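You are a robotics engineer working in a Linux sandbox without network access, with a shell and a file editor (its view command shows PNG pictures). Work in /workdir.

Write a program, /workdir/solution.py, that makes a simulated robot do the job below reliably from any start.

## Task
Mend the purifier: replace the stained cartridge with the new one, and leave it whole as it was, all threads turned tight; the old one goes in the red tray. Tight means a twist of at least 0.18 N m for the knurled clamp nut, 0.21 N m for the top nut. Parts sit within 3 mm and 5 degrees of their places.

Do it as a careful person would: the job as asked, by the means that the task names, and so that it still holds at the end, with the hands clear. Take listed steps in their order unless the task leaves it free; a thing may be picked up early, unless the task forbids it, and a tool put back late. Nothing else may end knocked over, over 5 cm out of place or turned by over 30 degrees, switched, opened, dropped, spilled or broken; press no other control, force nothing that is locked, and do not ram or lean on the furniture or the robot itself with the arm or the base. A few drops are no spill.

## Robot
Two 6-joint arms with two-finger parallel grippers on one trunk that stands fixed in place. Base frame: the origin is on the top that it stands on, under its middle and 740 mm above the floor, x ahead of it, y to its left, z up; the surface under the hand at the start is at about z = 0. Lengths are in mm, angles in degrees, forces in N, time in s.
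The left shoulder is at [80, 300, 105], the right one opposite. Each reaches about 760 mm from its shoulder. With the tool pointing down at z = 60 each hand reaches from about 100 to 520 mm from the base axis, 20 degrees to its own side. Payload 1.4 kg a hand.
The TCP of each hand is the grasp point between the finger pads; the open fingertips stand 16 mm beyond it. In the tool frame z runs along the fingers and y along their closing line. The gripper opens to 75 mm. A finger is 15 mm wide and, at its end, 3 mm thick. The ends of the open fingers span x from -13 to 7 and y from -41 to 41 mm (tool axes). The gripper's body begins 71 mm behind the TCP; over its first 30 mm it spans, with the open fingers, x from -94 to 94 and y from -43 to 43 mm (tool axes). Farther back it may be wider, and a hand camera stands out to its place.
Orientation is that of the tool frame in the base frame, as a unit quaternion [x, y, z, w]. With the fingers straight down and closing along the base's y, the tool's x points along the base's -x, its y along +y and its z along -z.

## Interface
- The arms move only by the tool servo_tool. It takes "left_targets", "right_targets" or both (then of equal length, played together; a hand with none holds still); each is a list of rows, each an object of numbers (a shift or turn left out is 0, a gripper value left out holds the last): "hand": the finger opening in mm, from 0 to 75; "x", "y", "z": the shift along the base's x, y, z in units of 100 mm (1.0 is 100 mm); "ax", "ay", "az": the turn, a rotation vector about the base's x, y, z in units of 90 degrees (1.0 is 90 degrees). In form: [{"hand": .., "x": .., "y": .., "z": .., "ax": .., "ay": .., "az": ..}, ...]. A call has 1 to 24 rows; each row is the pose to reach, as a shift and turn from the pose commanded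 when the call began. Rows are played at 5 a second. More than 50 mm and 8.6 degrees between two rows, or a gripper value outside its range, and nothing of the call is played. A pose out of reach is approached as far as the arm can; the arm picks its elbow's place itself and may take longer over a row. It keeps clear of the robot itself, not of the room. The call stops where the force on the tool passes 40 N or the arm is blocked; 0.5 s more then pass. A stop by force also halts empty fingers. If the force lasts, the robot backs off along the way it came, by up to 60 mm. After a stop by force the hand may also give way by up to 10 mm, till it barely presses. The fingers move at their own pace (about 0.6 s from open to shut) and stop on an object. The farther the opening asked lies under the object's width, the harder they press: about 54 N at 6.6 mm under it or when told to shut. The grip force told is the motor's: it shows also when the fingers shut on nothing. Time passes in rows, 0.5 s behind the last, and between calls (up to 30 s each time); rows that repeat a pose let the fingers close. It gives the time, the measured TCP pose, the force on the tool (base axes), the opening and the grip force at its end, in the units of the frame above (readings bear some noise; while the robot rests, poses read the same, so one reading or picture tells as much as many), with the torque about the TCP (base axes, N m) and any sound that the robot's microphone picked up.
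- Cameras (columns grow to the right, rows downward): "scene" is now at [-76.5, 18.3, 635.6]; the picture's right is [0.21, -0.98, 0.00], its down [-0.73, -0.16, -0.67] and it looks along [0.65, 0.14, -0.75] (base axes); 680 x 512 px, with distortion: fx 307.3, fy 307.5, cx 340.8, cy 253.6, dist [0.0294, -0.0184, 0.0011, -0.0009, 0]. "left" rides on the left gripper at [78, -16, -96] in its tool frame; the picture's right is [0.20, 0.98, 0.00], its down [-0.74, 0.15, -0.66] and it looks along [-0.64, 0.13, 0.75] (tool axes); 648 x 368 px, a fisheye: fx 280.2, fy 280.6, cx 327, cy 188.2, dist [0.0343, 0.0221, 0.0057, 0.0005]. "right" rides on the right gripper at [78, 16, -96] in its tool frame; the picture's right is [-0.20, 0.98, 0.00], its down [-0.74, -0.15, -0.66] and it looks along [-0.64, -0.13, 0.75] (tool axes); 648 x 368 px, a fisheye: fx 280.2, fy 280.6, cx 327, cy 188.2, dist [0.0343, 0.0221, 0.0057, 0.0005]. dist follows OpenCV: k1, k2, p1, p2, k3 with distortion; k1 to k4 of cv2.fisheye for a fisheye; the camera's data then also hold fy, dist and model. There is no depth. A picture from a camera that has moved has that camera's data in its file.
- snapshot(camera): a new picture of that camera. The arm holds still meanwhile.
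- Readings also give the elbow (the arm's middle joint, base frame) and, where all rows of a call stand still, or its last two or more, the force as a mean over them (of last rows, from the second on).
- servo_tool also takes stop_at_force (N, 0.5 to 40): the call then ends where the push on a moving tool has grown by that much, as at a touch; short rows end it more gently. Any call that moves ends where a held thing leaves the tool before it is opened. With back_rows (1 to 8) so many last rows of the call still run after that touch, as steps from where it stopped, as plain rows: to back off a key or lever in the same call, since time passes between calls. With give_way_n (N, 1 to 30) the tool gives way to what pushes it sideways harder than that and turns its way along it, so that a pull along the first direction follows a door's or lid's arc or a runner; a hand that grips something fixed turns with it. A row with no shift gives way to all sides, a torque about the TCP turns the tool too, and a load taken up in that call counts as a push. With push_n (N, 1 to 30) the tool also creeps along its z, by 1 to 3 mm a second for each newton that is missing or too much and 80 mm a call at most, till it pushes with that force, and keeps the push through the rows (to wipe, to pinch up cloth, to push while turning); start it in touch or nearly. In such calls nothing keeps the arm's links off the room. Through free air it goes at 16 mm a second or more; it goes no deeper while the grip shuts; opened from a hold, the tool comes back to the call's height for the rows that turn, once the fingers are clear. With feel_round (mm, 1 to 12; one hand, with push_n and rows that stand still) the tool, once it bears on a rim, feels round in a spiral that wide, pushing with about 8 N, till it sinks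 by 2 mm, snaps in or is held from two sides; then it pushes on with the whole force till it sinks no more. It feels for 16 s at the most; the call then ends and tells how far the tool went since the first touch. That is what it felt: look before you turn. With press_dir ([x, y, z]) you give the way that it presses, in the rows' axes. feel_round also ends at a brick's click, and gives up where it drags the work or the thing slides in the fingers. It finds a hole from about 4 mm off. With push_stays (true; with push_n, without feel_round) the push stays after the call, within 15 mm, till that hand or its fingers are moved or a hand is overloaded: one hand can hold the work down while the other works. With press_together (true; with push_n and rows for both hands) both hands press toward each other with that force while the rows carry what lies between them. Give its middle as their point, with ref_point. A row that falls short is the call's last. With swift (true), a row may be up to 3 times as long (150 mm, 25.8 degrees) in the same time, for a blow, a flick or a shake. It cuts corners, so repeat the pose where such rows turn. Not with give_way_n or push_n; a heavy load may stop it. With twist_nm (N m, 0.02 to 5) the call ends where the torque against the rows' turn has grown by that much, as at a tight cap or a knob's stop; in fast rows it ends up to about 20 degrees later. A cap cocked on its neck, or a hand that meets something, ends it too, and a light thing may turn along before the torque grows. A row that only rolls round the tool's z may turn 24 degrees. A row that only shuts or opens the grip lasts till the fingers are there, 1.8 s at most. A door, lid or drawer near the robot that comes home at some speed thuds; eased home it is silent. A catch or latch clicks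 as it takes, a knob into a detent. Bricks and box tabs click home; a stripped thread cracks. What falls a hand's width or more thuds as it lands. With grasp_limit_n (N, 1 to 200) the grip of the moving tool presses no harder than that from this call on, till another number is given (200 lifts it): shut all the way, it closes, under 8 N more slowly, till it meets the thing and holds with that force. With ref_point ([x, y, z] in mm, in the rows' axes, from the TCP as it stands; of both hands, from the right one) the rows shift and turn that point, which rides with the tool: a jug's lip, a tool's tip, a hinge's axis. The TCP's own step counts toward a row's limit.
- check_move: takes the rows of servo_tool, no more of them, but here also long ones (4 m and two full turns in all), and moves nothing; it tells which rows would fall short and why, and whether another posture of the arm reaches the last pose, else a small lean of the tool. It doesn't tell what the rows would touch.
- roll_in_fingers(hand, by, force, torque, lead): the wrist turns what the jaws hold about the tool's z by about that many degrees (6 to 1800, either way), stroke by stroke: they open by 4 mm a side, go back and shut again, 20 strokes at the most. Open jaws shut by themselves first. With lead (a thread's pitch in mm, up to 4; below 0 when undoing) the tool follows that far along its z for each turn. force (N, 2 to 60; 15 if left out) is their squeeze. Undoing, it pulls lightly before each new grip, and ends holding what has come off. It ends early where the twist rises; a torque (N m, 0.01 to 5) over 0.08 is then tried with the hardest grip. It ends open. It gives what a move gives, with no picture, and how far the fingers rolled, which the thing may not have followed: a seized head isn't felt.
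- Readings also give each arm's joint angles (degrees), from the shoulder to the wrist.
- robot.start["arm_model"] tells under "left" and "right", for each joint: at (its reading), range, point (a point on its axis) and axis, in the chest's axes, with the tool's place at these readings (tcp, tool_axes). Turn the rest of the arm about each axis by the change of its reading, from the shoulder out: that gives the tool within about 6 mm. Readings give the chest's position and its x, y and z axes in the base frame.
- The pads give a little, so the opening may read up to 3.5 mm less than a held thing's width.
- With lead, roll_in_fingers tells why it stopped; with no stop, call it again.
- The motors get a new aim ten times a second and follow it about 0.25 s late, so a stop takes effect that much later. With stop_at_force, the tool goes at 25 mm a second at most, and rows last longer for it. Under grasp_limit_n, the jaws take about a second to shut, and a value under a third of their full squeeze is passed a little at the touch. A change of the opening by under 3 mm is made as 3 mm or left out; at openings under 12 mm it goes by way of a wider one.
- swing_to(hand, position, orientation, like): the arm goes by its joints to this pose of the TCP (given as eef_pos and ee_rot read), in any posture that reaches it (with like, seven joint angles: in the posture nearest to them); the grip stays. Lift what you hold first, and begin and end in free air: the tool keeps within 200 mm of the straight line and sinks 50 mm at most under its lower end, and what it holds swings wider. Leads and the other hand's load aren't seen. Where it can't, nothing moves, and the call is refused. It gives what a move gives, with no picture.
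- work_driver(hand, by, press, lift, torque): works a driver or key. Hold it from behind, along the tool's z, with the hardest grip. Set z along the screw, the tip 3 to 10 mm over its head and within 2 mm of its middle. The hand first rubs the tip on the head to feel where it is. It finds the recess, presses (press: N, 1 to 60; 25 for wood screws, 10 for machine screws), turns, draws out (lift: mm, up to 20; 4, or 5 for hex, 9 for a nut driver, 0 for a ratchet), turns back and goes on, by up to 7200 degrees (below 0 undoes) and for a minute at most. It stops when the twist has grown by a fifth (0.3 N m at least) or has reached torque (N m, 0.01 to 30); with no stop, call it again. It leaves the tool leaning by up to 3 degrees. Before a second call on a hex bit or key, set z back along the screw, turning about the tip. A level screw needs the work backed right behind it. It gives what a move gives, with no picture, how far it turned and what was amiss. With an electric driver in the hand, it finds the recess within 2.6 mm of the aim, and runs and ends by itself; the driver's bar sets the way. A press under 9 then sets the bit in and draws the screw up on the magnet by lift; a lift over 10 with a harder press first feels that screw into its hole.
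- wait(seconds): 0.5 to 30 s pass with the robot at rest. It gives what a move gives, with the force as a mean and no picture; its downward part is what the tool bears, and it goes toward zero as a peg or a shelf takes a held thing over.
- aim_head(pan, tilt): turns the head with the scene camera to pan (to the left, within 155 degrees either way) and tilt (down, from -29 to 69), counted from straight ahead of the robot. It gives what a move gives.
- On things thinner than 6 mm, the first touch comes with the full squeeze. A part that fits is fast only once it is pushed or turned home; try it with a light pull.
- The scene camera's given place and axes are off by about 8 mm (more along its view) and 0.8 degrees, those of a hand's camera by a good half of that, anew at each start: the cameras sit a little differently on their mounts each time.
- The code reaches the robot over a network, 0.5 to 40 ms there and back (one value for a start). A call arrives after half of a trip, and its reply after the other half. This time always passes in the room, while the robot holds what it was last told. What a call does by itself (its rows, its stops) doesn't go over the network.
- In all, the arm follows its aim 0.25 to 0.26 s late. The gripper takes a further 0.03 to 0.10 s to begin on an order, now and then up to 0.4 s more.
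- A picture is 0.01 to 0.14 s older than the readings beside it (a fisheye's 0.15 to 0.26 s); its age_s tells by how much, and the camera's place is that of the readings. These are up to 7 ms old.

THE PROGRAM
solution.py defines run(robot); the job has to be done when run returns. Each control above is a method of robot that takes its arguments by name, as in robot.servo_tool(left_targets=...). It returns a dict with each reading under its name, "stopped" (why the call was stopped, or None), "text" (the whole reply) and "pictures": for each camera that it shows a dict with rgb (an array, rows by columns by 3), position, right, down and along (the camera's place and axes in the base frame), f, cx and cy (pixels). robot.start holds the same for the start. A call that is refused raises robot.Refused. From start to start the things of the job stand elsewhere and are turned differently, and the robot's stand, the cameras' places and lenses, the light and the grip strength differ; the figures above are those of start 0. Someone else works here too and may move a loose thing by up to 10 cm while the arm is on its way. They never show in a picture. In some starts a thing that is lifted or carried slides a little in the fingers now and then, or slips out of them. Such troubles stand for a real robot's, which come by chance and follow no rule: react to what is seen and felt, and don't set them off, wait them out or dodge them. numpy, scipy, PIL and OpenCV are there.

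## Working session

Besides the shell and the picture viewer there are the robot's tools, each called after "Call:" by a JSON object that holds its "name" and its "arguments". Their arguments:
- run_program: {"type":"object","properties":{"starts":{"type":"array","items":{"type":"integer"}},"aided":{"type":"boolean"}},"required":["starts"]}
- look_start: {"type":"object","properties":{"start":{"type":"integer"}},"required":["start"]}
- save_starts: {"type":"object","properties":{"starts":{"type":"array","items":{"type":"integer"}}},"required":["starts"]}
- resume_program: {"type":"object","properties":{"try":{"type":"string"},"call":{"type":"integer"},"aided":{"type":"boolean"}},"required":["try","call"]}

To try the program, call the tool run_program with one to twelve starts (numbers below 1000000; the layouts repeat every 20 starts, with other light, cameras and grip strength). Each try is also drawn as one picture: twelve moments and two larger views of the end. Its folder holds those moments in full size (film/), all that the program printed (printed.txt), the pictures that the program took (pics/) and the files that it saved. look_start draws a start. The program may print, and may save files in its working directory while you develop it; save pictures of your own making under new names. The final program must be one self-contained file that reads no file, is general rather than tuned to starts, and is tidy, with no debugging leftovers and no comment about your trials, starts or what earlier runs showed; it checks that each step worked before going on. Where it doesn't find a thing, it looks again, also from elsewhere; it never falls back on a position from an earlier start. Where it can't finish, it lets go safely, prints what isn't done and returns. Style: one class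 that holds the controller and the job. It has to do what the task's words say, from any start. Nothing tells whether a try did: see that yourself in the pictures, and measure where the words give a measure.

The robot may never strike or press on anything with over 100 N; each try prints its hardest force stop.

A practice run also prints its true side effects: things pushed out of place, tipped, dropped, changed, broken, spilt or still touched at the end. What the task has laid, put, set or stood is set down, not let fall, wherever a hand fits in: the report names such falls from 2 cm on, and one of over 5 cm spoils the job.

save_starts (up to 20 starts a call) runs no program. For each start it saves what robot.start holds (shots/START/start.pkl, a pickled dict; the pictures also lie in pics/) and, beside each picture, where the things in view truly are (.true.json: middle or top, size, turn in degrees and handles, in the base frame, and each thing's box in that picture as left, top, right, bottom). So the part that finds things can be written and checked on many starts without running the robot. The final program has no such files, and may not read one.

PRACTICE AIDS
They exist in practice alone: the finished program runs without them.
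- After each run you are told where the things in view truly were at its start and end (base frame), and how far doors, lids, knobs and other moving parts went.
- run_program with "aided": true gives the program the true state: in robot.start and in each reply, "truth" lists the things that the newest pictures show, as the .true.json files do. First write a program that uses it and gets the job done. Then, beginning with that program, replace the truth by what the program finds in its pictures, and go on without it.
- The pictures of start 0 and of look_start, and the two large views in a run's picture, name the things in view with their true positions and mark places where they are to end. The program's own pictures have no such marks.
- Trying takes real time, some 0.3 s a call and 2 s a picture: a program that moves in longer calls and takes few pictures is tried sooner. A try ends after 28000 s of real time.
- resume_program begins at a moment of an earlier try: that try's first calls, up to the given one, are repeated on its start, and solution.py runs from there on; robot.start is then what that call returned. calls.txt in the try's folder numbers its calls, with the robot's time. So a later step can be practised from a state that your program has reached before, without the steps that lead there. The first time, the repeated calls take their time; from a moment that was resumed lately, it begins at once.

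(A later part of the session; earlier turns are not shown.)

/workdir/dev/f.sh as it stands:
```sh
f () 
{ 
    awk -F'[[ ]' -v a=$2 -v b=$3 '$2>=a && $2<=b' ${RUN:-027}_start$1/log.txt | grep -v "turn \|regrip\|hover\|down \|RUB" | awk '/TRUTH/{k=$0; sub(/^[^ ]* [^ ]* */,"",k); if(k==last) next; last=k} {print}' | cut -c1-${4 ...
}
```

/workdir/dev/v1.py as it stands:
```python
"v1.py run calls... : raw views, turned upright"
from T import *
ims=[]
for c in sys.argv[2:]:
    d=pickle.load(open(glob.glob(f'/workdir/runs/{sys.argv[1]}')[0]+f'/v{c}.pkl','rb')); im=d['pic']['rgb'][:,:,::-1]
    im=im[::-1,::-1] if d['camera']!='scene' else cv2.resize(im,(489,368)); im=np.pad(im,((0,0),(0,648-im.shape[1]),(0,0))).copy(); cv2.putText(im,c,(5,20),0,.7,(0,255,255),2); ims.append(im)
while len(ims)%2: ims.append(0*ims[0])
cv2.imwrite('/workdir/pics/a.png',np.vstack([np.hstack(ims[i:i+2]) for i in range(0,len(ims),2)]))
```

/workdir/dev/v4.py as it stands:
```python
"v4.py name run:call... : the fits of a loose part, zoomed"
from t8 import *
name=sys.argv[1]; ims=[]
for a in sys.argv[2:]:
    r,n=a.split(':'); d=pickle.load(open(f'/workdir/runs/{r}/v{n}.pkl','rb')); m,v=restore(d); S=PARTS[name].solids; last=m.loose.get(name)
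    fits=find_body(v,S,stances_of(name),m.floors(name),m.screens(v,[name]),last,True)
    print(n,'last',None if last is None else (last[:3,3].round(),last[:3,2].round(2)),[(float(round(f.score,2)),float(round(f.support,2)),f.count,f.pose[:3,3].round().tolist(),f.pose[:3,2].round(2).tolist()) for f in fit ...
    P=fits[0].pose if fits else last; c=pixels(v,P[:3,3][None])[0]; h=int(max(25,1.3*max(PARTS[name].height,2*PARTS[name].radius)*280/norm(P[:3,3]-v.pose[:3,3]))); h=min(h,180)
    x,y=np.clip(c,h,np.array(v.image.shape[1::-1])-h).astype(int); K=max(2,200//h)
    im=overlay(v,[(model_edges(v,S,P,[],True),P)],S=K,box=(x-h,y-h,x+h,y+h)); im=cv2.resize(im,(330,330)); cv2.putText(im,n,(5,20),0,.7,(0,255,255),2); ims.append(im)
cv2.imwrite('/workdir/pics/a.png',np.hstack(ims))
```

Call:
{"name": "run_program", "arguments": {"starts": [84,85,86,87,88,89,90,91,92,93,94,95], "aided": true}}

```text
start 84: the program ran to its end; ended at 1152 s after 636 calls; force stops 0; side effects: none; picture: runs/030_start84/film.png
truly, at the start (base frame, mm): purifier foot middle [372.0, -52.0, 72.0], turned -64.0 degrees; new cartridge middle [327.0, 158.0, 43.0], turned 100.0 degrees; purifier housing middle [367.0, -41.0, 79.0], turned -64.0 degrees; top nut middle [367.0, -41.0, 143.0], turned -64.0 degrees; scrap top [306.0, -307.0, 4.0], turned -91.0 degrees; red tray middle [306.0, -307.0, 15.0], turned -91.0 degrees; spare board middle [310.0, 190.0, 10.0], turned -90.0 degrees; purifier leaflet middle [583.0, 167.0, 133.0], turned -90.0 degrees
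truly, at the end (base frame, mm): purifier foot middle [372.0, -52.0, 72.0], turned -64.0 degrees; new cartridge middle [366.0, -41.0, 59.0], turned 70.0 degrees; pressure disc middle [367.0, -40.0, 100.0], turned -70.0 degrees; purifier housing middle [368.0, -41.0, 79.0], turned -37.0 degrees; knurled clamp nut middle [367.0, -41.0, 113.0], turned 96.0 degrees; top nut middle [367.0, -41.0, 143.0], turned -87.0 degrees; stained cartridge middle [307.0, -308.0, 39.0], turned -95.0 degrees; scrap top [306.0, -307.0, 4.0], turned -91.0 degrees; red tray middle [306.0, -307.0, 15.0], turned -91.0 degrees; spare board middle [310.0, 190.0, 10.0], turned -90.0 degrees; purifier leaflet middle [583.0, 167.0, 133.0], turned -90.0 degrees
[72 t130] INDUCED top nut [361.2 -44.  206.2]
Setback: the top nut slipped out of the fingers.
[171 t386] INDUCED clamp nut [361.1 -41.1 164.3]
Setback: the clamp nut slipped out of the fingers.
Setback: the clamp nut slipped out of the fingers.
Setback: the thread doesn't take the clamp nut.
The purifier is mended.
[636 t1152] END fitted 5 wall 5586

start 85: the program ran to its end; ended at 505 s after 310 calls; force stops 0; side effects: none; picture: runs/030_start85/film.png
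truly, at the start (base frame, mm): purifier foot middle [347.0, 128.0, 72.0], turned -77.0 degrees; new cartridge middle [296.0, 394.0, 43.0], turned -64.0 degrees; purifier housing middle [344.0, 140.0, 79.0], turned -77.0 degrees; top nut middle [344.0, 140.0, 143.0], turned -77.0 degrees; scrap top [250.0, -129.0, 4.0], turned -73.0 degrees; purifier leaflet middle [555.0, 336.0, 133.0], turned -93.0 degrees; spare board middle [260.0, 390.0, 10.0], turned -90.0 degrees; red tray middle [250.0, -129.0, 15.0], turned -73.0 degrees
truly, at the end (base frame, mm): purifier foot middle [347.0, 128.0, 72.0], turned -77.0 degrees; new cartridge middle [296.0, 394.0, 43.0], turned -64.0 degrees; purifier housing middle [344.0, 140.0, 79.0], turned -76.0 degrees; top nut middle [437.0, 201.0, 16.0], turned -158.0 degrees; scrap top [250.0, -129.0, 4.0], turned -73.0 degrees; spare board middle [260.0, 390.0, 10.0], turned -90.0 degrees; red tray middle [250.0, -129.0, 15.0], turned -73.0 degrees; purifier leaflet middle [555.0, 336.0, 133.0], turned -93.0 degrees
[68 t126] INDUCED top nut [346.3 126.9 205.5]
Setback: the top nut slipped out of the fingers.
Setback: the top nut slipped out of the fingers.
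Setback: the top nut is nowhere to be seen.
Setback: the top nut is nowhere to be seen.
Setback: the top nut is nowhere to be seen.
Setback: the top nut is nowhere to be seen.
Setback: the top nut is nowhere to be seen.
Setback: the top nut is nowhere to be seen.
Not done: the new cartridge is not fitted; the disc is not fitted; the clamp nut is not fitted; the housing is not fitted; the top nut is not fitted; the old cartridge is not in the red tray.
[310 t505] END fitted 0 wall 2275

start 86: the program ran to its end; ended at 789 s after 461 calls; force stops 0; side effects: none; picture: runs/030_start86/film.png
truly, at the start (base frame, mm): purifier foot middle [196.0, 102.0, 72.0], turned -63.0 degrees; new cartridge middle [233.0, 316.0, 43.0], turned 71.0 degrees; purifier housing middle [191.0, 113.0, 79.0], turned -63.0 degrees; top nut middle [191.0, 113.0, 143.0], turned -63.0 degrees; scrap top [219.0, -164.0, 4.0], turned -113.0 degrees; purifier leaflet middle [488.0, 324.0, 133.0], turned -94.0 degrees; spare board middle [210.0, 340.0, 10.0], turned -90.0 degrees; red tray middle [219.0, -164.0, 15.0], turned -113.0 degrees
truly, at the end (base frame, mm): purifier foot middle [186.0, 103.0, 72.0], turned -55.0 degrees; purifier housing middle [179.0, 114.0, 79.0], turned -52.0 degrees; top nut middle [179.0, 113.0, 143.0], turned -72.0 degrees; stained cartridge middle [220.0, -166.0, 39.0], turned -113.0 degrees; scrap top [219.0, -164.0, 4.0], turned -113.0 degrees; spare board middle [210.0, 340.0, 10.0], turned -90.0 degrees; purifier leaflet middle [488.0, 324.0, 133.0], turned -94.0 degrees; red tray middle [219.0, -164.0, 15.0], turned -113.0 degrees
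[72 t133] INDUCED top nut [199.6 110.5 204.4]
Setback: the top nut slipped out of the fingers.
[155 t284] INDUCED clamp nut [194.2 110.5 164.6]
Setback: the clamp nut slipped out of the fingers.
The purifier is mended.
[461 t789] END fitted 5 wall 4416

start 87: the program ran to its end; ended at 819 s after 474 calls; force stops 0; side effects: none; picture: runs/030_start87/film.png
truly, at the start (base frame, mm): purifier foot middle [323.0, -17.0, 72.0], turned -115.0 degrees; new cartridge middle [280.0, 232.0, 43.0], turned 62.0 degrees; purifier housing middle [328.0, -7.0, 79.0], turned -115.0 degrees; top nut middle [328.0, -7.0, 143.0], turned -115.0 degrees; scrap top [246.0, -261.0, 4.0], turned -78.0 degrees; red tray middle [246.0, -261.0, 15.0], turned -78.0 degrees; spare board middle [260.0, 190.0, 10.0], turned -90.0 degrees; purifier leaflet middle [550.0, 27.0, 133.0], turned -83.0 degrees
truly, at the end (base frame, mm): purifier foot middle [323.0, -18.0, 72.0], turned -116.0 degrees; purifier housing middle [329.0, -7.0, 79.0], turned -111.0 degrees; top nut middle [328.0, -7.0, 143.0], turned -124.0 degrees; stained cartridge middle [245.0, -262.0, 39.0], turned 150.0 degrees; scrap top [246.0, -261.0, 4.0], turned -78.0 degrees; red tray middle [246.0, -261.0, 15.0], turned -78.0 degrees; spare board middle [260.0, 190.0, 10.0], turned -90.0 degrees; purifier leaflet middle [550.0, 27.0, 133.0], turned -83.0 degrees
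[75 t132] INDUCED top nut [329.4  -6.7 206.3]
Setback: the top nut slipped out of the fingers.
[159 t292] INDUCED clamp nut [328.8  -9.1 162.7]
Setback: the clamp nut slipped out of the fingers.
The purifier is mended.
[474 t819] END fitted 5 wall 4389

start 88: the program ran to its end; ended at 833 s after 503 calls; force stops 0; side effects: none; picture: runs/030_start88/film.png
truly, at the start (base frame, mm): purifier foot middle [400.0, 132.0, 72.0], turned -91.0 degrees; new cartridge middle [327.0, 438.0, 19.0], turned 17.0 degrees; purifier housing middle [400.0, 144.0, 79.0], turned -91.0 degrees; top nut middle [400.0, 144.0, 143.0], turned -91.0 degrees; scrap top [296.0, -116.0, 4.0], turned -88.0 degrees; spare board middle [310.0, 340.0, 10.0], turned -90.0 degrees; purifier leaflet middle [607.0, 230.0, 133.0], turned -93.0 degrees; red tray middle [296.0, -116.0, 15.0], turned -88.0 degrees
truly, at the end (base frame, mm): purifier foot middle [401.0, 133.0, 72.0], turned -90.0 degrees; purifier housing middle [401.0, 146.0, 79.0], turned -87.0 degrees; top nut middle [401.0, 145.0, 143.0], turned -99.0 degrees; stained cartridge middle [295.0, -115.0, 39.0], turned -112.0 degrees; scrap top [296.0, -116.0, 4.0], turned -88.0 degrees; spare board middle [310.0, 340.0, 10.0], turned -90.0 degrees; red tray middle [296.0, -116.0, 15.0], turned -88.0 degrees; purifier leaflet middle [607.0, 230.0, 133.0], turned -93.0 degrees
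[95 t172] INDUCED top nut [388.9 155.5 202.5]
Setback: the top nut slipped out of the fingers.
[181 t332] INDUCED clamp nut [389.5 154.1 153.5]
Setback: the clamp nut slipped out of the fingers.
The purifier is mended.
[503 t833] END fitted 5 wall 4407

start 89: the program ran to its end; ended at 889 s after 533 calls; force stops 0; side effects: none; picture: runs/030_start89/film.png
truly, at the start (base frame, mm): purifier foot middle [156.0, -28.0, 72.0], turned -80.0 degrees; new cartridge middle [240.0, 153.0, 43.0], turned -125.0 degrees; purifier housing middle [154.0, -16.0, 79.0], turned -80.0 degrees; top nut middle [154.0, -16.0, 143.0], turned -80.0 degrees; scrap top [217.0, -327.0, 4.0], turned -99.0 degrees; purifier leaflet middle [494.0, 151.0, 133.0], turned -89.0 degrees; red tray middle [217.0, -327.0, 15.0], turned -99.0 degrees; spare board middle [210.0, 190.0, 10.0], turned -90.0 degrees
truly, at the end (base frame, mm): purifier foot middle [157.0, -28.0, 72.0], turned -79.0 degrees; purifier housing middle [154.0, -17.0, 79.0], turned -87.0 degrees; top nut middle [154.0, -16.0, 143.0], turned -126.0 degrees; stained cartridge middle [214.0, -328.0, 39.0], turned 141.0 degrees; scrap top [217.0, -327.0, 4.0], turned -99.0 degrees; red tray middle [217.0, -327.0, 15.0], turned -99.0 degrees; spare board middle [210.0, 190.0, 10.0], turned -90.0 degrees; purifier leaflet middle [494.0, 151.0, 133.0], turned -89.0 degrees
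[79 t142] INDUCED top nut [156.4  -9.9 204.8]
Setback: the top nut slipped out of the fingers.
[184 t327] INDUCED clamp nut [156.5  -9.9 155.2]
Setback: the clamp nut slipped out of the fingers.
The purifier is mended.
[533 t889] END fitted 5 wall 4729

start 90: the program ran to its end; ended at 773 s after 453 calls; force stops 0; side effects: none; picture: runs/030_start90/film.png
truly, at the start (base frame, mm): purifier foot middle [399.0, 112.0, 72.0], turned -90.0 degrees; new cartridge middle [310.0, 340.0, 43.0], turned -90.0 degrees; purifier housing middle [399.0, 125.0, 79.0], turned -90.0 degrees; top nut middle [399.0, 125.0, 143.0], turned -90.0 degrees; scrap top [317.0, -77.0, 4.0], turned -104.0 degrees; spare board middle [310.0, 340.0, 10.0], turned -90.0 degrees; purifier leaflet middle [591.0, 157.0, 133.0], turned -95.0 degrees; red tray middle [317.0, -77.0, 15.0], turned -104.0 degrees
truly, at the end (base frame, mm): purifier foot middle [393.0, 109.0, 72.0], turned -93.0 degrees; purifier housing middle [394.0, 122.0, 79.0], turned -88.0 degrees; top nut middle [393.0, 121.0, 143.0], turned -30.0 degrees; stained cartridge middle [317.0, -76.0, 39.0], turned -104.0 degrees; scrap top [317.0, -77.0, 4.0], turned -104.0 degrees; spare board middle [309.0, 340.0, 10.0], turned -90.0 degrees; red tray middle [317.0, -77.0, 15.0], turned -104.0 degrees; purifier leaflet middle [591.0, 157.0, 133.0], turned -95.0 degrees
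[71 t129] INDUCED top nut [388.8 129.5 205.8]
Setback: the top nut slipped out of the fingers.
[148 t273] INDUCED clamp nut [386.6 129.7 162.5]
Setback: the clamp nut slipped out of the fingers.
The purifier is mended.
[453 t773] END fitted 5 wall 4340

start 91: the program ran to its end; ended at 833 s after 477 calls; force stops 0; side effects: none; picture: runs/030_start91/film.png
truly, at the start (base frame, mm): purifier foot middle [145.0, 84.0, 72.0], turned -61.0 degrees; new cartridge middle [260.0, 290.0, 43.0], turned -90.0 degrees; purifier housing middle [139.0, 95.0, 79.0], turned -61.0 degrees; top nut middle [139.0, 95.0, 143.0], turned -61.0 degrees; scrap top [260.0, -195.0, 4.0], turned -66.0 degrees; spare board middle [260.0, 290.0, 10.0], turned -90.0 degrees; purifier leaflet middle [556.0, 207.0, 133.0], turned -90.0 degrees; red tray middle [260.0, -195.0, 15.0], turned -66.0 degrees
truly, at the end (base frame, mm): purifier foot middle [143.0, 85.0, 72.0], turned -59.0 degrees; purifier housing middle [136.0, 95.0, 79.0], turned -74.0 degrees; top nut middle [136.0, 95.0, 143.0], turned -109.0 degrees; stained cartridge middle [258.0, -198.0, 39.0], turned 162.0 degrees; scrap top [260.0, -195.0, 4.0], turned -66.0 degrees; spare board middle [258.0, 291.0, 10.0], turned -90.0 degrees; red tray middle [260.0, -195.0, 15.0], turned -66.0 degrees; purifier leaflet middle [556.0, 207.0, 133.0], turned -90.0 degrees
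[70 t126] INDUCED top nut [116.4 106.9 204.6]
Setback: the top nut slipped out of the fingers.
[148 t280] INDUCED clamp nut [115.2 106.1 164.5]
Setback: the clamp nut slipped out of the fingers.
Setback: the purifier was not made out where it was expected.
The purifier is mended.
[477 t833] END fitted 5 wall 4523

start 92: the program ran to its end; ended at 810 s after 466 calls; force stops 0; side effects: none; picture: runs/030_start92/film.png
truly, at the start (base frame, mm): purifier foot middle [190.0, 67.0, 72.0], turned -61.0 degrees; new cartridge middle [312.0, 241.0, 19.0], turned 9.0 degrees; purifier housing middle [184.0, 78.0, 79.0], turned -61.0 degrees; top nut middle [184.0, 78.0, 143.0], turned -61.0 degrees; scrap top [266.0, -175.0, 4.0], turned -96.0 degrees; purifier leaflet middle [534.0, 241.0, 133.0], turned -88.0 degrees; spare board middle [260.0, 340.0, 10.0], turned -90.0 degrees; red tray middle [266.0, -175.0, 15.0], turned -96.0 degrees
truly, at the end (base frame, mm): purifier foot middle [186.0, 68.0, 72.0], turned -58.0 degrees; purifier housing middle [180.0, 79.0, 79.0], turned -60.0 degrees; top nut middle [179.0, 79.0, 143.0], turned -26.0 degrees; stained cartridge middle [265.0, -176.0, 39.0], turned -78.0 degrees; scrap top [266.0, -175.0, 4.0], turned -96.0 degrees; spare board middle [260.0, 340.0, 10.0], turned -90.0 degrees; red tray middle [266.0, -175.0, 15.0], turned -96.0 degrees; purifier leaflet middle [534.0, 241.0, 133.0], turned -88.0 degrees
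[89 t171] INDUCED top nut [182.6  88.1 206.2]
Setback: the top nut slipped out of the fingers.
[163 t318] INDUCED clamp nut [179.3  89.5 165.5]
Setback: the clamp nut slipped out of the fingers.
The purifier is mended.
[466 t810] END fitted 5 wall 4271

start 93: the program ran to its end; ended at 642 s after 377 calls; force stops 0; side effects: wf housing on the floor; picture: runs/030_start93/film.png
truly, at the start (base frame, mm): purifier foot middle [257.0, -50.0, 72.0], turned -124.0 degrees; new cartridge middle [369.0, 187.0, 19.0], turned -88.0 degrees; purifier housing middle [264.0, -39.0, 79.0], turned -124.0 degrees; top nut middle [264.0, -39.0, 143.0], turned -124.0 degrees; scrap top [267.0, -262.0, 4.0], turned -87.0 degrees; red tray middle [267.0, -262.0, 15.0], turned -87.0 degrees; purifier leaflet middle [524.0, 151.0, 133.0], turned -86.0 degrees; spare board middle [260.0, 190.0, 10.0], turned -90.0 degrees
truly, at the end (base frame, mm): purifier foot middle [257.0, -50.0, 72.0], turned -124.0 degrees; new cartridge middle [136.0, 46.0, 35.0], turned -20.0 degrees; pressure disc middle [264.0, -39.0, 100.0], turned -124.0 degrees; knurled clamp nut middle [264.0, -39.0, 113.0], turned -124.0 degrees; top nut middle [298.0, 444.0, 9.0], turned -46.0 degrees; stained cartridge middle [264.0, -39.0, 59.0], turned -124.0 degrees; scrap top [267.0, -262.0, 4.0], turned -87.0 degrees; red tray middle [267.0, -262.0, 15.0], turned -87.0 degrees; spare board middle [260.0, 190.0, 10.0], turned -90.0 degrees; purifier leaflet middle [524.0, 151.0, 133.0], turned -86.0 degrees
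[96 t171] INDUCED top nut [271.6 -42.3 207.1]
Setback: the top nut slipped out of the fingers.
Setback: the housing slipped out of the fingers.
Setback: the housing is nowhere to be seen.
Setback: the housing is nowhere to be seen.
Setback: the housing is nowhere to be seen.
Setback: the housing is nowhere to be seen.
Setback: the housing is nowhere to be seen.
Setback: the housing is nowhere to be seen.
Not done: the new cartridge is not fitted; the disc is not fitted; the clamp nut is not fitted; the housing is not fitted; the top nut is not fitted; the old cartridge is not in the red tray.
[377 t642] END fitted 0 wall 2809

start 94: the program ran to its end; ended at 1503 s after 869 calls; force stops 0; side effects: none; picture: runs/030_start94/film.png
truly, at the start (base frame, mm): purifier foot middle [320.0, -82.0, 72.0], turned -126.0 degrees; new cartridge middle [356.0, 204.0, 19.0], turned -86.0 degrees; purifier housing middle [327.0, -72.0, 79.0], turned -126.0 degrees; top nut middle [327.0, -72.0, 143.0], turned -126.0 degrees; scrap top [253.0, -294.0, 4.0], turned -89.0 degrees; red tray middle [253.0, -294.0, 15.0], turned -89.0 degrees; spare board middle [260.0, 190.0, 10.0], turned -90.0 degrees; purifier leaflet middle [552.0, 147.0, 133.0], turned -85.0 degrees
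truly, at the end (base frame, mm): purifier foot middle [326.0, -95.0, 72.0], turned -112.0 degrees; purifier housing middle [331.0, -83.0, 79.0], turned -116.0 degrees; top nut middle [331.0, -84.0, 143.0], turned -166.0 degrees; stained cartridge middle [251.0, -295.0, 39.0], turned 141.0 degrees; scrap top [253.0, -294.0, 4.0], turned -89.0 degrees; red tray middle [253.0, -294.0, 15.0], turned -89.0 degrees; spare board middle [260.0, 190.0, 10.0], turned -90.0 degrees; purifier leaflet middle [552.0, 147.0, 133.0], turned -85.0 degrees
[101 t170] INDUCED top nut [329.4 -53.9 205.4]
Setback: the top nut slipped out of the fingers.
[189 t336] INDUCED clamp nut [325.8 -54.5 165.9]
Setback: the clamp nut slipped out of the fingers.
Setback: the clamp nut slipped out of the fingers.
Setback: the clamp nut slipped out of the fingers.
Setback: the thread doesn't take the clamp nut.
Setback: the top nut is not on its seat.
Setback: the top nut is not on its seat.
The purifier is mended.
[869 t1503] END fitted 5 wall 8032

start 95: the program ran to its end; ended at 854 s after 508 calls; force stops 0; side effects: none; picture: runs/030_start95/film.png
truly, at the start (base frame, mm): purifier foot middle [286.0, -47.0, 72.0], turned -115.0 degrees; new cartridge middle [286.0, 157.0, 43.0], turned -79.0 degrees; purifier housing middle [292.0, -36.0, 79.0], turned -115.0 degrees; top nut middle [292.0, -36.0, 143.0], turned -115.0 degrees; scrap top [250.0, -278.0, 4.0], turned -104.0 degrees; red tray middle [250.0, -278.0, 15.0], turned -104.0 degrees; spare board middle [260.0, 190.0, 10.0], turned -90.0 degrees; purifier leaflet middle [550.0, 86.0, 133.0], turned -87.0 degrees
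truly, at the end (base frame, mm): purifier foot middle [287.0, -50.0, 72.0], turned -118.0 degrees; new cartridge middle [293.0, -40.0, 59.0], turned -122.0 degrees; pressure disc middle [294.0, -39.0, 100.0], turned -98.0 degrees; purifier housing middle [294.0, -39.0, 79.0], turned -115.0 degrees; top nut middle [293.0, -39.0, 143.0], turned -137.0 degrees; stained cartridge middle [247.0, -279.0, 39.0], turned 145.0 degrees; scrap top [250.0, -278.0, 4.0], turned -104.0 degrees; red tray middle [250.0, -278.0, 15.0], turned -104.0 degrees; spare board middle [260.0, 190.0, 10.0], turned -90.0 degrees; purifier leaflet middle [550.0, 86.0, 133.0], turned -87.0 degrees
[73 t127] INDUCED top nut [293.  -31.5 206.8]
Setback: the top nut slipped out of the fingers.
[158 t288] INDUCED clamp nut [291.  -32.2 164.6]
Setback: the clamp nut slipped out of the fingers.
Setback: the old cartridge slipped out of the fingers.
The purifier is mended.
[508 t854] END fitted 5 wall 4652
```

```bash
cd /workdir; cd runs; export RUN=030; source /workdir/dev/f.sh; f 93 108 150 170 | head -70
```

```text
[112 t189]      TRUTH top nut [264.0, -40.0, 166.0] tilt 1 yaw -134.0
[112 t189]   grip top nut S0.94 [ 0.8  0.5 -2.7] [ 0.1 -0.6 -0.1] s0.94 n46 w 30.4
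[112 t189] checkpoint stack ['housing'] held top nut fitted 0 wall 1066
[114 t198]   travel left [295.9 437.   58.4] hd 30 pitch 25 miss [1.8 0.5 1. ] w 30.4
[115 t198]      TRUTH top nut [299.0, 446.0, 48.0] tilt 1 yaw -46.0
[115 t198]   grip top nut S0.85 [ 1.4  0.4 -0.7] [ 0.1 -0.4 -0.1] s0.85 n39 w 30.4
[120 t203]   press -2.1 [ 30.8 482.1  -2.1] hd 30.4 F [0.5, -0.9, 1.2] T [0.0, 0.05, 0.03] w 30.4
[122 t206] checkpoint stack ['housing'] held None fitted 0 wall 1141
[123 t208]   travel left [268.4 336.7 196.3] hd 10 pitch 16 miss [ 2.  -0.1 -0. ] w 75.0
[124 t211]   travel right [268.6 -44.5 172.1] hd 50 pitch 19 miss [-1.8 -0.2 -0.8] w 75.0
[125 t211]      TRUTH top nut [298.0, 444.0, 9.0] tilt 0 yaw -46.0
[125 t211]   sight right 190 [ 0.2  2.2 -1.7] [ 0.1  0.6 -0. ] s0.76 n190 drift [-0.4 -0.7] -0.0
[128 t214]   sight right 255 [-0.1 -0.4 -1.1] [0.2 0.1 0. ] s0.75 n255 drift [-0.   0.2] -0.0
[131 t217]   before shut housing [ -0.1   0.2 103.6] hd 50.8 F [-0.5, 0.1, -1.0] T [0.02, -0.05, 0.03] w 75.0
[132 t219]   shut True [-0.1  0.2 24. ] hd 50.9 F [-0.5, 0.3, -0.3] T [0.02, 0.0, -0.02] w 57.0
[134 t222]   grip housing S0.90 [-0.5 -0.  -0.4] [-0.7  0.5  0. ] s0.90 n181 w 57.0
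[134 t222] checkpoint stack ['clamp nut'] held housing fitted 0 wall 1213
[136 t229]   ! servo_tool stopped in row 4 (right hand): the held thing left the tool; the commanded pose is now the measured one {'heard': 'thud'}
[136 t229] SETBACK RuntimeError('the housing slipped out of the fingers') ['step:1885', 'park:1556', 'travel:2008', 'travel:966', 'play:2047', 'play:1989', 'play:846', 'c
[136 t229] checkpoint stack ['clamp nut'] held None fitted 0 wall 1254
[137 t230]   ! servo_tool None {'heard': 'thud, thud'}
[138 t230]   spot housing False   ['0.21/0.18', '0.07/0.15']
[139 t232]   ! servo_tool None {'heard': 'thud'}
[140 t233]   travel right [ 268.4 -336.7  196.3] hd -10 pitch 16 miss [-0.7  0.1 -1.4] w 74.5
[141 t233]   spot housing False   ['0.31/0.13', '0.31/0.13', '0.19/0.09']
[142 t233]   spot housing False   ['0.13/0.12']
[143 t233]   spot housing False   []
[145 t236]   spot housing False   ['0.36/0.28', '0.35/0.27', '0.27/0.20']
[147 t239]   spot housing False   ['0.38/0.21', '0.08/0.06', '0.08/0.08']
[149 t241]   spot housing False   ['0.32/0.13', '0.31/0.13', '0.19/0.09']
[150 t243]   travel left [251.8 210.6 196.3] hd -25 pitch 16 miss [ 0.8  0.5 -0. ] w 75.0
```

```bash
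cd /workdir/runs; export RUN=030; source /workdir/dev/f.sh; f 85 66 125 170 | head -80
```

```text
[67 t124]   grip top nut S0.94 [-0.   0.2 -1.8] [-0.1 -0.1  0. ] s0.94 n46 w 30.9
[67 t124] checkpoint stack ['housing'] held top nut fitted 0 wall 730
[68 t126] INDUCED top nut [346.3 126.9 205.5]
[68 t126] SETBACK RuntimeError('the top nut slipped out of the fingers') ['step:1885', 'park:1556', 'travel:2008', 'travel:966', 'play:2046', 'check_hold:855']
[68 t126] checkpoint stack ['housing'] held None fitted 0 wall 738
[70 t127]      TRUTH top nut [338.0, 144.0, 150.0] tilt 35 yaw -9.0
[70 t127]   sight left 106 [-0.1 -0.2  1.1] [-0.   0.  -0.1] s0.67 n106 drift [0.1 0.4] 0.4
[70 t127]   on rod top nut True 0.23 s0.54 n38
[70 t127] checkpoint stack ['top nut'] held None fitted 0 wall 744
[71 t129]   travel left [343.6 128.1 180.3] hd -31 pitch 20 miss [ 0.6 -0.5 -0.2] w 54.1
[72 t129]   sight left 138 [-0.1 -0.2 -0.4] [ 0.1 -0.1 -0.1] s0.76 n138 drift [0.  0.1] 0.2
[72 t129]   on rod top nut True 0.11 s0.42 n30
[74 t131]      TRUTH top nut [338.0, 144.0, 150.0] tilt 34 yaw -9.0
[74 t131]   sight left 170 [-0.2 -0.3 -0.6] [ 0.1 -0.1  0.1] s0.76 n170 drift [0.1 0.2] -0.1
[77 t134]   before shut top nut [ -0.1   0.1 148.8] hd -31.1 F [-0.4, 0.2, -0.9] T [-0.01, 0.0, 0.0] w 54.1
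[78 t136]   shut True [ -0.6   0.1 135.4] hd -31.4 F [0.5, -0.1, -0.8] T [-0.01, 0.03, -0.02] w 30.6
[80 t141] checkpoint stack ['top nut'] held None fitted 0 wall 815
[83 t143]      TRUTH top nut [437.0, 201.0, 16.0] tilt 85 yaw -158.0
[83 t143]   sight left 181 [ 1.  -0.1  0.4] [ 0.1 -0.4 -0. ] s0.79 n181 drift [-0.1  0. ] 0.0
[83 t143]   on rod top nut False 0.0 s0.03 n2
[84 t143]   spot top nut False   []
[85 t149]   travel left [268.4 336.6 196.3] hd 10 pitch 16 miss [ 0.6 -0.3  0.2] w 74.8
[86 t149]   spot top nut False   ['0.26/0.50', '0.25/0.50', '0.24/0.69']
[87 t149]   spot top nut False   ['0.19/0.28', '0.16/0.26', '0.16/0.17']
[88 t149]   spot top nut False   []
[90 t152]   spot top nut False   ['0.19/0.24', '0.19/0.20', '0.19/0.20']
[92 t154]   spot top nut False   []
[94 t156]   spot top nut False   ['0.26/0.50', '0.26/0.56', '0.25/0.78']
[95 t159]   travel left [251.8 210.5 196.3] hd -25 pitch 16 miss [ 0.8  0.3 -0.2] w 74.8
[96 t159]   sight left 170 [-0.9 -0.1 -0.5] [ 0.  -0.1  0.1] s0.78 n170 drift [ 0.2 -0. ] -0.1
[96 t159]   spot top nut False   ['0.19/0.32', '0.18/0.29', '0.13/0.31']
[97 t162]   travel left [268.4 336.6 196.3] hd 10 pitch 16 miss [-0.9  0.9 -0.6] w 74.8
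[98 t164]   travel right [ 251.8 -210.7  196.3] hd 25 pitch 16 miss [-0.1  1.1 -0.7] w 75.1
[99 t164]   sight right 159 [ 4.9 -2.8  2.5] [ 0.6 -0.7 -0.1] s0.87 n159 drift [-0.1  0. ] -0.0
[99 t164]   spot top nut False   ['0.15/0.39', '0.11/0.36', '0.10/0.42']
[100 t168]   travel right [ 268.4 -336.8  196.3] hd -10 pitch 16 miss [ 0.6 -0.3 -0.6] w 75.1
[101 t171]   travel left [197.6 138.5 196.3] hd -80 pitch 16 miss [ 0.2 -1.2 -0.6] w 74.8
[102 t171]   sight left 201 [-1.1  0.1 -0.6] [0.2 0.  0.1] s0.78 n201 drift [ 0.3 -0. ] -0.1
[102 t171]   spot top nut False   ['0.20/0.50', '0.16/0.24', '0.12/0.28']
[103 t176]   travel left [268.4 336.6 196.3] hd 10 pitch 16 miss [ 0.1 -0.4 -0.2] w 74.8
[104 t180]   travel right [ 197.6 -138.7  196.3] hd 80 pitch 16 miss [ 1.1 -0.4  1.2] w 75.1
[105 t180]   sight right 153 [ 0.9 -1.1 -0.3] [-0.6 -0.2 -0.1] s0.86 n153 drift [-0.1  0.1] -0.0
[105 t180]   spot top nut False   ['0.15/0.48', '0.15/0.46', '0.10/0.24']
[106 t184]   travel right [ 268.4 -336.8  196.3] hd -9 pitch 16 miss [-1.1  0.1  0.5] w 75.1
[107 t186]   travel left [242.9 191.5 196.3] hd 15 pitch 16 miss [ 0.6 -0.1 -0.1] w 74.8
[108 t186]   sight left 187 [-0.3 -0.1 -0.3] [ 0.3 -0.   0.1] s0.79 n187 drift [0. 0.] -0.0
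[108 t186]   spot top nut False   ['0.17/0.51', '0.16/0.47']
[109 t188]   travel left [268.4 336.6 196.3] hd 10 pitch 16 miss [-1.9  1.   0.3] w 74.8
[110 t190]   travel right [ 242.9 -191.7  196.3] hd -15 pitch 16 miss [0.2 0.2 0.6] w 75.1
[111 t190]   sight right 28 [0.3 0.8 0.3] [ 0.4 -0.1  0. ] s0.78 n28 drift [-0.  -0.1] -0.0
[111 t190]   spot top nut False   []
[112 t192]   travel right [ 268.4 -336.8  196.3] hd -10 pitch 16 miss [-0.6 -1.9 -2. ] w 75.1
[113 t195]   travel left [234.  420.6 196.3] hd 50 pitch 16 miss [ 1.1 -0.4  0.4] w 74.8
[114 t195]   sight left 0 [0. 0. 0.] [-0.  0. -0.] s0.00 n0 drift [0. 0.] -0.0
[114 t195]   spot top nut False   []
[115 t198]   travel left [268.4 336.6 196.3] hd 11 pitch 16 miss [-0.2  0.7  1.2] w 74.8
[116 t200]   travel right [ 234.  -420.8  196.3] hd -50 pitch 16 miss [0.5 1.8 1.1] w 75.1
[117 t200]   sight right 0 [0. 0. 0.] [-0. -0. -0.] s0.00 n0 drift [0. 0.] -0.0
[117 t200]   spot top nut False   []
[118 t203]   travel right [ 268.4 -336.8  196.3] hd -10 pitch 16 miss [ 1.  -0.4  0.3] w 75.1
[119 t206]   travel right [ 269.6 -340.   196.3] hd 50 pitch 16 miss [-0.8 -0.  -0.4] w 75.1
[120 t206]   sight right 0 [0. 0. 0.] [-0. -0.  0.] s0.29 n45 drift [0. 0.] -0.0
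[120 t206]   spot top nut False   []
[120 t206] SETBACK RuntimeError('the top nut is nowhere to be seen') ['step:1877', 'find_dropped:1865', 'seek_part:1213']
[120 t206] checkpoint stack ['housing'] held None fitted 0 wall 1064
[122 t207]   sight left 142 [-0.2  1.4  1. ] [-0.1 -0.4  0. ] s0.78 n142 drift [ 0.  -0.1] -0.0
[122 t207]   on rod top nut False 0.0 s0.06 n3
[123 t207]   spot top nut False   ['0.24/0.92', '0.23/0.68', '0.13/0.24']
[124 t207]   spot top nut False   ['0.29/0.66', '0.26/0.58', '0.26/0.50']
[125 t207]   spot top nut False   ['0.24/0.92', '0.22/0.50', '0.13/0.26']
```

```bash
cd /workdir/dev; python v1.py 030_start85 70 74 83 86 94 96; cp ../pics/a.png ../pics/b.png; python v4.py "top nut" 030_start85:83 030_start85:86 030_start85:94 030_start85:123; cd ../runs; grep -n "TRUTH" 030_start93/log.txt | sed -n '/\[13[4-9] /p' | head; sed -n '134,139p' 030_start93/calls.txt | cut -c1-200
```

```text
83 last None []
98:[134 t222]      TRUTH top nut [298.0, 444.0, 9.0] tilt 0 yaw -46.0
105:[138 t230]      TRUTH top nut [298.0, 444.0, 9.0] tilt 0 yaw -46.0
134 221.8 s snapshot
135 227.9 s servo_tool
136 229.0 s servo_tool
137 230.2 s servo_tool
138 230.2 s snapshot
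139 232.4 s servo_toolTraceback (most recent call last):
  File "/workdir/dev/v4.py", line 8, in <module>
    P=fits[0].pose if fits else last; c=pixels(v,P[:3,3][None])[0]; h=int(max(25,1.3*max(PARTS[name].height,2*PARTS[name].radius)*280/norm(P[:3,3]-v.pose[:3,3]))); h=min(h,180)
                                                 ~^^^^^^
TypeError: 'NoneType' object is not subscriptable
```

View /workdir/pics/b.png

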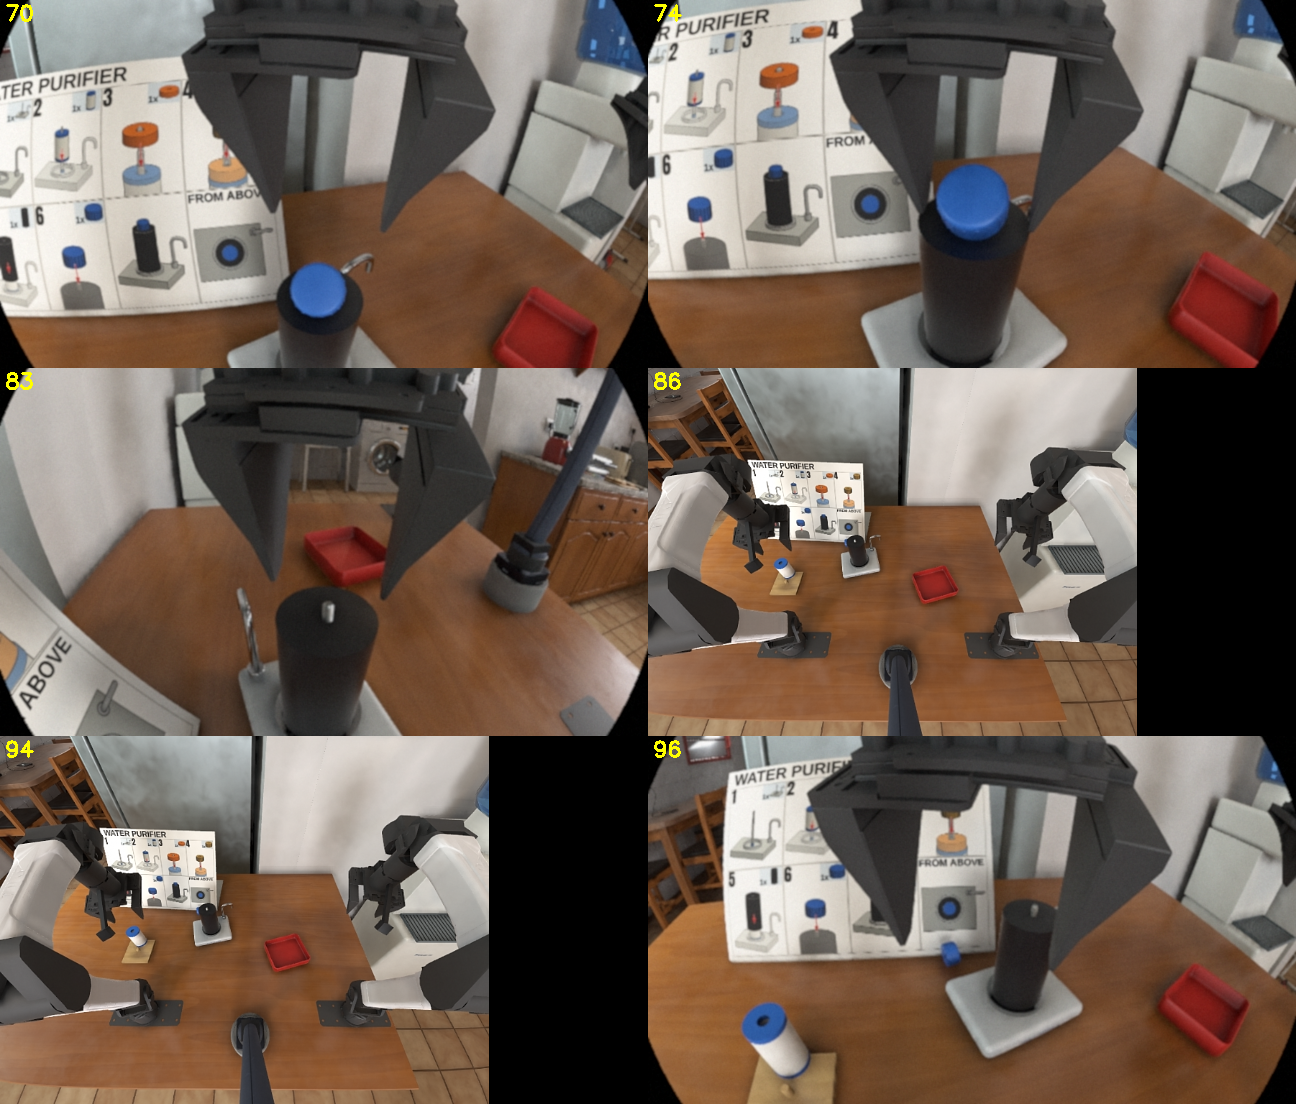

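```bash
cd /workdir/runs; export RUN=030; grep -n "SETBACK\|INDUCED" 030_start94/log.txt 030_start84/log.txt 030_start91/log.txt 030_start95/log.txt | cut -c1-210; awk -F'[[ ]' '$2>=189 && $2<=232' 030_start94/log.txt | grep -v "TRUTH \(pre\|top\)" | cut -c1-150 | head -60
```

```text
030_start94/log.txt:65:[101 t170] INDUCED top nut [329.4 -53.9 205.4]
030_start94/log.txt:66:[101 t170] SETBACK RuntimeError('the top nut slipped out of the fingers') ['step:1885', 'park:1556', 'travel:2008', 'travel:966', 'play:2046', 'check_hold:855']
030_start94/log.txt:142:[189 t336] INDUCED clamp nut [325.8 -54.5 165.9]
030_start94/log.txt:143:[189 t336] SETBACK RuntimeError('the clamp nut slipped out of the fingers') ['step:1891', 'pull_off:1735', 'slide:859', 'play:2046', 'check_hold:855']
030_start94/log.txt:288:[339 t524] SETBACK RuntimeError('the clamp nut slipped out of the fingers') ['step:1895', 'put_on:1829', 'bring_over_rod:1757', 'pick_up:1609', 'take:1508', 'lift:866', 'slide:859', 'pla
030_start94/log.txt:311:[357 t550] SETBACK RuntimeError('the clamp nut slipped out of the fingers') ['step:1895', 'put_on:1829', 'bring_over_rod:1766', 'travel:2008', 'travel:966', 'play:2047', 'play:1989', 'pl
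030_start94/log.txt:389:[448 t715] SETBACK RuntimeError("the thread doesn't take the clamp nut") ['step:1895', 'put_on:1834']
030_start94/log.txt:653:[717 t1203] SETBACK RuntimeError('the top nut is not on its seat') ['step:1895', 'put_on:1843']
030_start94/log.txt:676:[735 t1224] SETBACK RuntimeError('the top nut is not on its seat') ['step:1895', 'put_on:1843']
030_start84/log.txt:51:[72 t130] INDUCED top nut [361.2 -44.  206.2]
030_start84/log.txt:52:[72 t130] SETBACK RuntimeError('the top nut slipped out of the fingers') ['step:1885', 'park:1556', 'travel:2008', 'travel:966', 'play:2046', 'check_hold:855']
030_start84/log.txt:151:[171 t386] INDUCED clamp nut [361.1 -41.1 164.3]
030_start84/log.txt:152:[171 t386] SETBACK RuntimeError('the clamp nut slipped out of the fingers') ['step:1891', 'pull_off:1735', 'slide:859', 'play:2046', 'check_hold:855']
030_start84/log.txt:171:[184 t402] SETBACK RuntimeError('the clamp nut slipped out of the fingers') ['step:1885', 'park:1556', 'travel:2008', 'travel:966', 'play:2047', 'play:1989', 'play:846', 'check_hold:855'
030_start84/log.txt:356:[407 t710] SETBACK RuntimeError("the thread doesn't take the clamp nut") ['step:1895', 'put_on:1834']
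030_start91/log.txt:50:[70 t126] INDUCED top nut [116.4 106.9 204.6]
030_start91/log.txt:51:[70 t126] SETBACK RuntimeError('the top nut slipped out of the fingers') ['step:1885', 'park:1556', 'travel:2008', 'travel:966', 'play:2046', 'check_hold:855']
030_start91/log.txt:126:[148 t280] INDUCED clamp nut [115.2 106.1 164.5]
030_start91/log.txt:127:[148 t280] SETBACK RuntimeError('the clamp nut slipped out of the fingers') ['step:1891', 'pull_off:1735', 'slide:859', 'play:2046', 'check_hold:855']
030_start91/log.txt:362:[373 t646] SETBACK RuntimeError('the purifier was not made out where it was expected') ['step:1895', 'put_on:1829', 'bring_over_rod:1772', 'seek_purifier:1223']
030_start95/log.txt:52:[73 t127] INDUCED top nut [293.  -31.5 206.8]
030_start95/log.txt:53:[73 t127] SETBACK RuntimeError('the top nut slipped out of the fingers') ['step:1885', 'park:1556', 'travel:2008', 'travel:966', 'play:2046', 'check_hold:855']
030_start95/log.txt:128:[158 t288] INDUCED clamp nut [291.  -32.2 164.6]
030_start95/log.txt:129:[158 t288] SETBACK RuntimeError('the clamp nut slipped out of the fingers') ['step:1891', 'pull_off:1735', 'slide:859', 'play:2046', 'check_hold:855']
030_start95/log.txt:175:[212 t362] SETBACK RuntimeError('the old cartridge slipped out of the fingers') ['step:1889', 'pull_off:1735', 'slide:859', 'play:2047', 'play:1989', 'play:846', 'check_hold:855']
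[189 t336] INDUCED clamp nut [325.8 -54.5 165.9]
[189 t336] SETBACK RuntimeError('the clamp nut slipped out of the fingers') ['step:1891', 'pull_off:1735', 'slide:859', 'play:2046', 'check_hold:855']
[189 t336] checkpoint stack ['disc'] held None fitted 0 wall 1951
[191 t337]      TRUTH knurled clamp nut [327.0, -72.0, 120.0] tilt 0 yaw -72.0
[191 t337]   sight right 203 [0.2 0.2 0.2] [-0.3  0.  -0. ] s0.70 n203 drift [-0.5 -0.4] -0.0
[191 t337]   on rod clamp nut True 7.23 s0.76 n61
[191 t337] checkpoint stack ['clamp nut'] held None fitted 0 wall 1958
[192 t340]   travel right [323.  -56.4 172.1] hd 43 pitch 20 miss [0.4 0.1 2.2] w 48.3
[193 t340]      TRUTH knurled clamp nut [327.0, -72.0, 120.0] tilt 0 yaw -72.0
[193 t340]   sight right 201 [ 0.2 -0.1 -0.1] [-0. -0.  0.] s0.79 n201 drift [-0.2  0.1] -0.0
[193 t340]   on rod clamp nut True 7.67 s0.75 n60
[198 t345]      TRUTH knurled clamp nut [327.0, -72.0, 120.0] tilt 0 yaw -72.0
[198 t345]   sight right 282 [ 0.1 -0.2 -0.4] [ 0.1  0.  -0.1] s0.75 n282 drift [-0.1  0.1] 0.0
[201 t348]   before shut clamp nut [  0.3   0.5 125.4] hd 43.2 F [-1.0, 0.0, -0.3] T [0.03, 0.01, 0.0] w 48.3
[202 t349]   shut True [  0.5   0.4 113.4] hd 43.3 F [0.5, -0.2, 0.6] T [-0.03, 0.01, 0.0] w 23.4
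[203 t350]   turn 0 h113.4 (9,)  [  0.9  -0.7 120.1] hd 43.1 F [-1.9, -1.0, -1.9] T [0.04, -0.03, 0.02] w 23.4
[206 t353]      TRUTH knurled clamp nut [326.0, -73.0, 164.0] tilt 1 yaw -72.0
[206 t353]   grip clamp nut S0.98 [ 1.9 -0.3 -1.2] [-0.1  0.6  0. ] s0.98 n58 w 23.4
[206 t353] checkpoint stack ['disc'] held clamp nut fitted 0 wall 2041
[207 t358]   travel right [ 414.2 -240.6   53.1] hd 9 pitch 21 miss [ 0.2 -0.5  1.1] w 23.4
[208 t358]      TRUTH knurled clamp nut [417.0, -260.0, 44.0] tilt 1 yaw -106.0
[208 t358]   grip clamp nut S1.00 [-0.5  0.   0.3] [-0.1  0.   0. ] s1.00 n59 w 23.4
[211 t362]   press -2.3 [  95.2 -185.6   -2.3] hd 9.6 F [0.1, -1.4, 4.4] T [0.05, 0.09, 0.05] w 23.4
[213 t364] checkpoint stack ['disc'] held None fitted 0 wall 2108
[214 t368]   travel right [322.7 -56.2 172.1] hd 43 pitch 20 miss [1.3 1.4 0.9] w 62.3
[215 t368]      TRUTH knurled clamp nut [418.0, -260.0, 7.0] tilt 0 yaw -106.0
[215 t368]   sight right 235 [-0.3  0.6  0.2] [-0.3 -0.   0. ] s0.80 n235 drift [ 0.2 -0.5] -0.1
[218 t371]      TRUTH knurled clamp nut [418.0, -260.0, 7.0] tilt 0 yaw -106.0
[218 t371]   sight right 347 [-0.2 -0.3  0.3] [ 0.   0.2 -0.1] s0.75 n347 drift [0.1 0.2] 0.1
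[220 t373]   before shut disc [  0.3   0.3 105.7] hd 42.9 F [0.1, -0.4, -0.8] T [0.01, -0.05, 0.02] w 62.3
[221 t375]   shut True [ 0.2  2.1 94. ] hd 43.1 F [-0.3, 0.6, -0.1] T [0.01, 0.03, 0.0] w 37.8
[223 t377]      TRUTH knurled clamp nut [418.0, -260.0, 7.0] tilt 0 yaw -106.0
[223 t377]   grip disc S0.85 [-0.4 -0.2  0.6] [-0.1  0.7  0. ] s0.85 n74 w 37.8
[223 t377] checkpoint stack ['old cartridge'] held disc fitted 0 wall 2167
[224 t383]   travel right [ 396.5 -359.2   49.4] hd -10 pitch 20 miss [ 2.1  1.  -0.4] w 37.8
[225 t383]      TRUTH knurled clamp nut [418.0, -260.0, 7.0] tilt 0 yaw -106.0
[225 t383]   grip disc S0.94 [-0.4 -0.1  0.3] [-0.1 -0.1  0. ] s0.94 n82 w 37.8
[230 t388]   press -0.8 [  75.5 -306.1   -0.8] hd -9.9 F [0.5, 0.2, 3.9] T [-0.03, 0.08, -0.06] w 37.8
[232 t390] checkpoint stack ['old cartridge'] held None fitted 0 wall 2235
```

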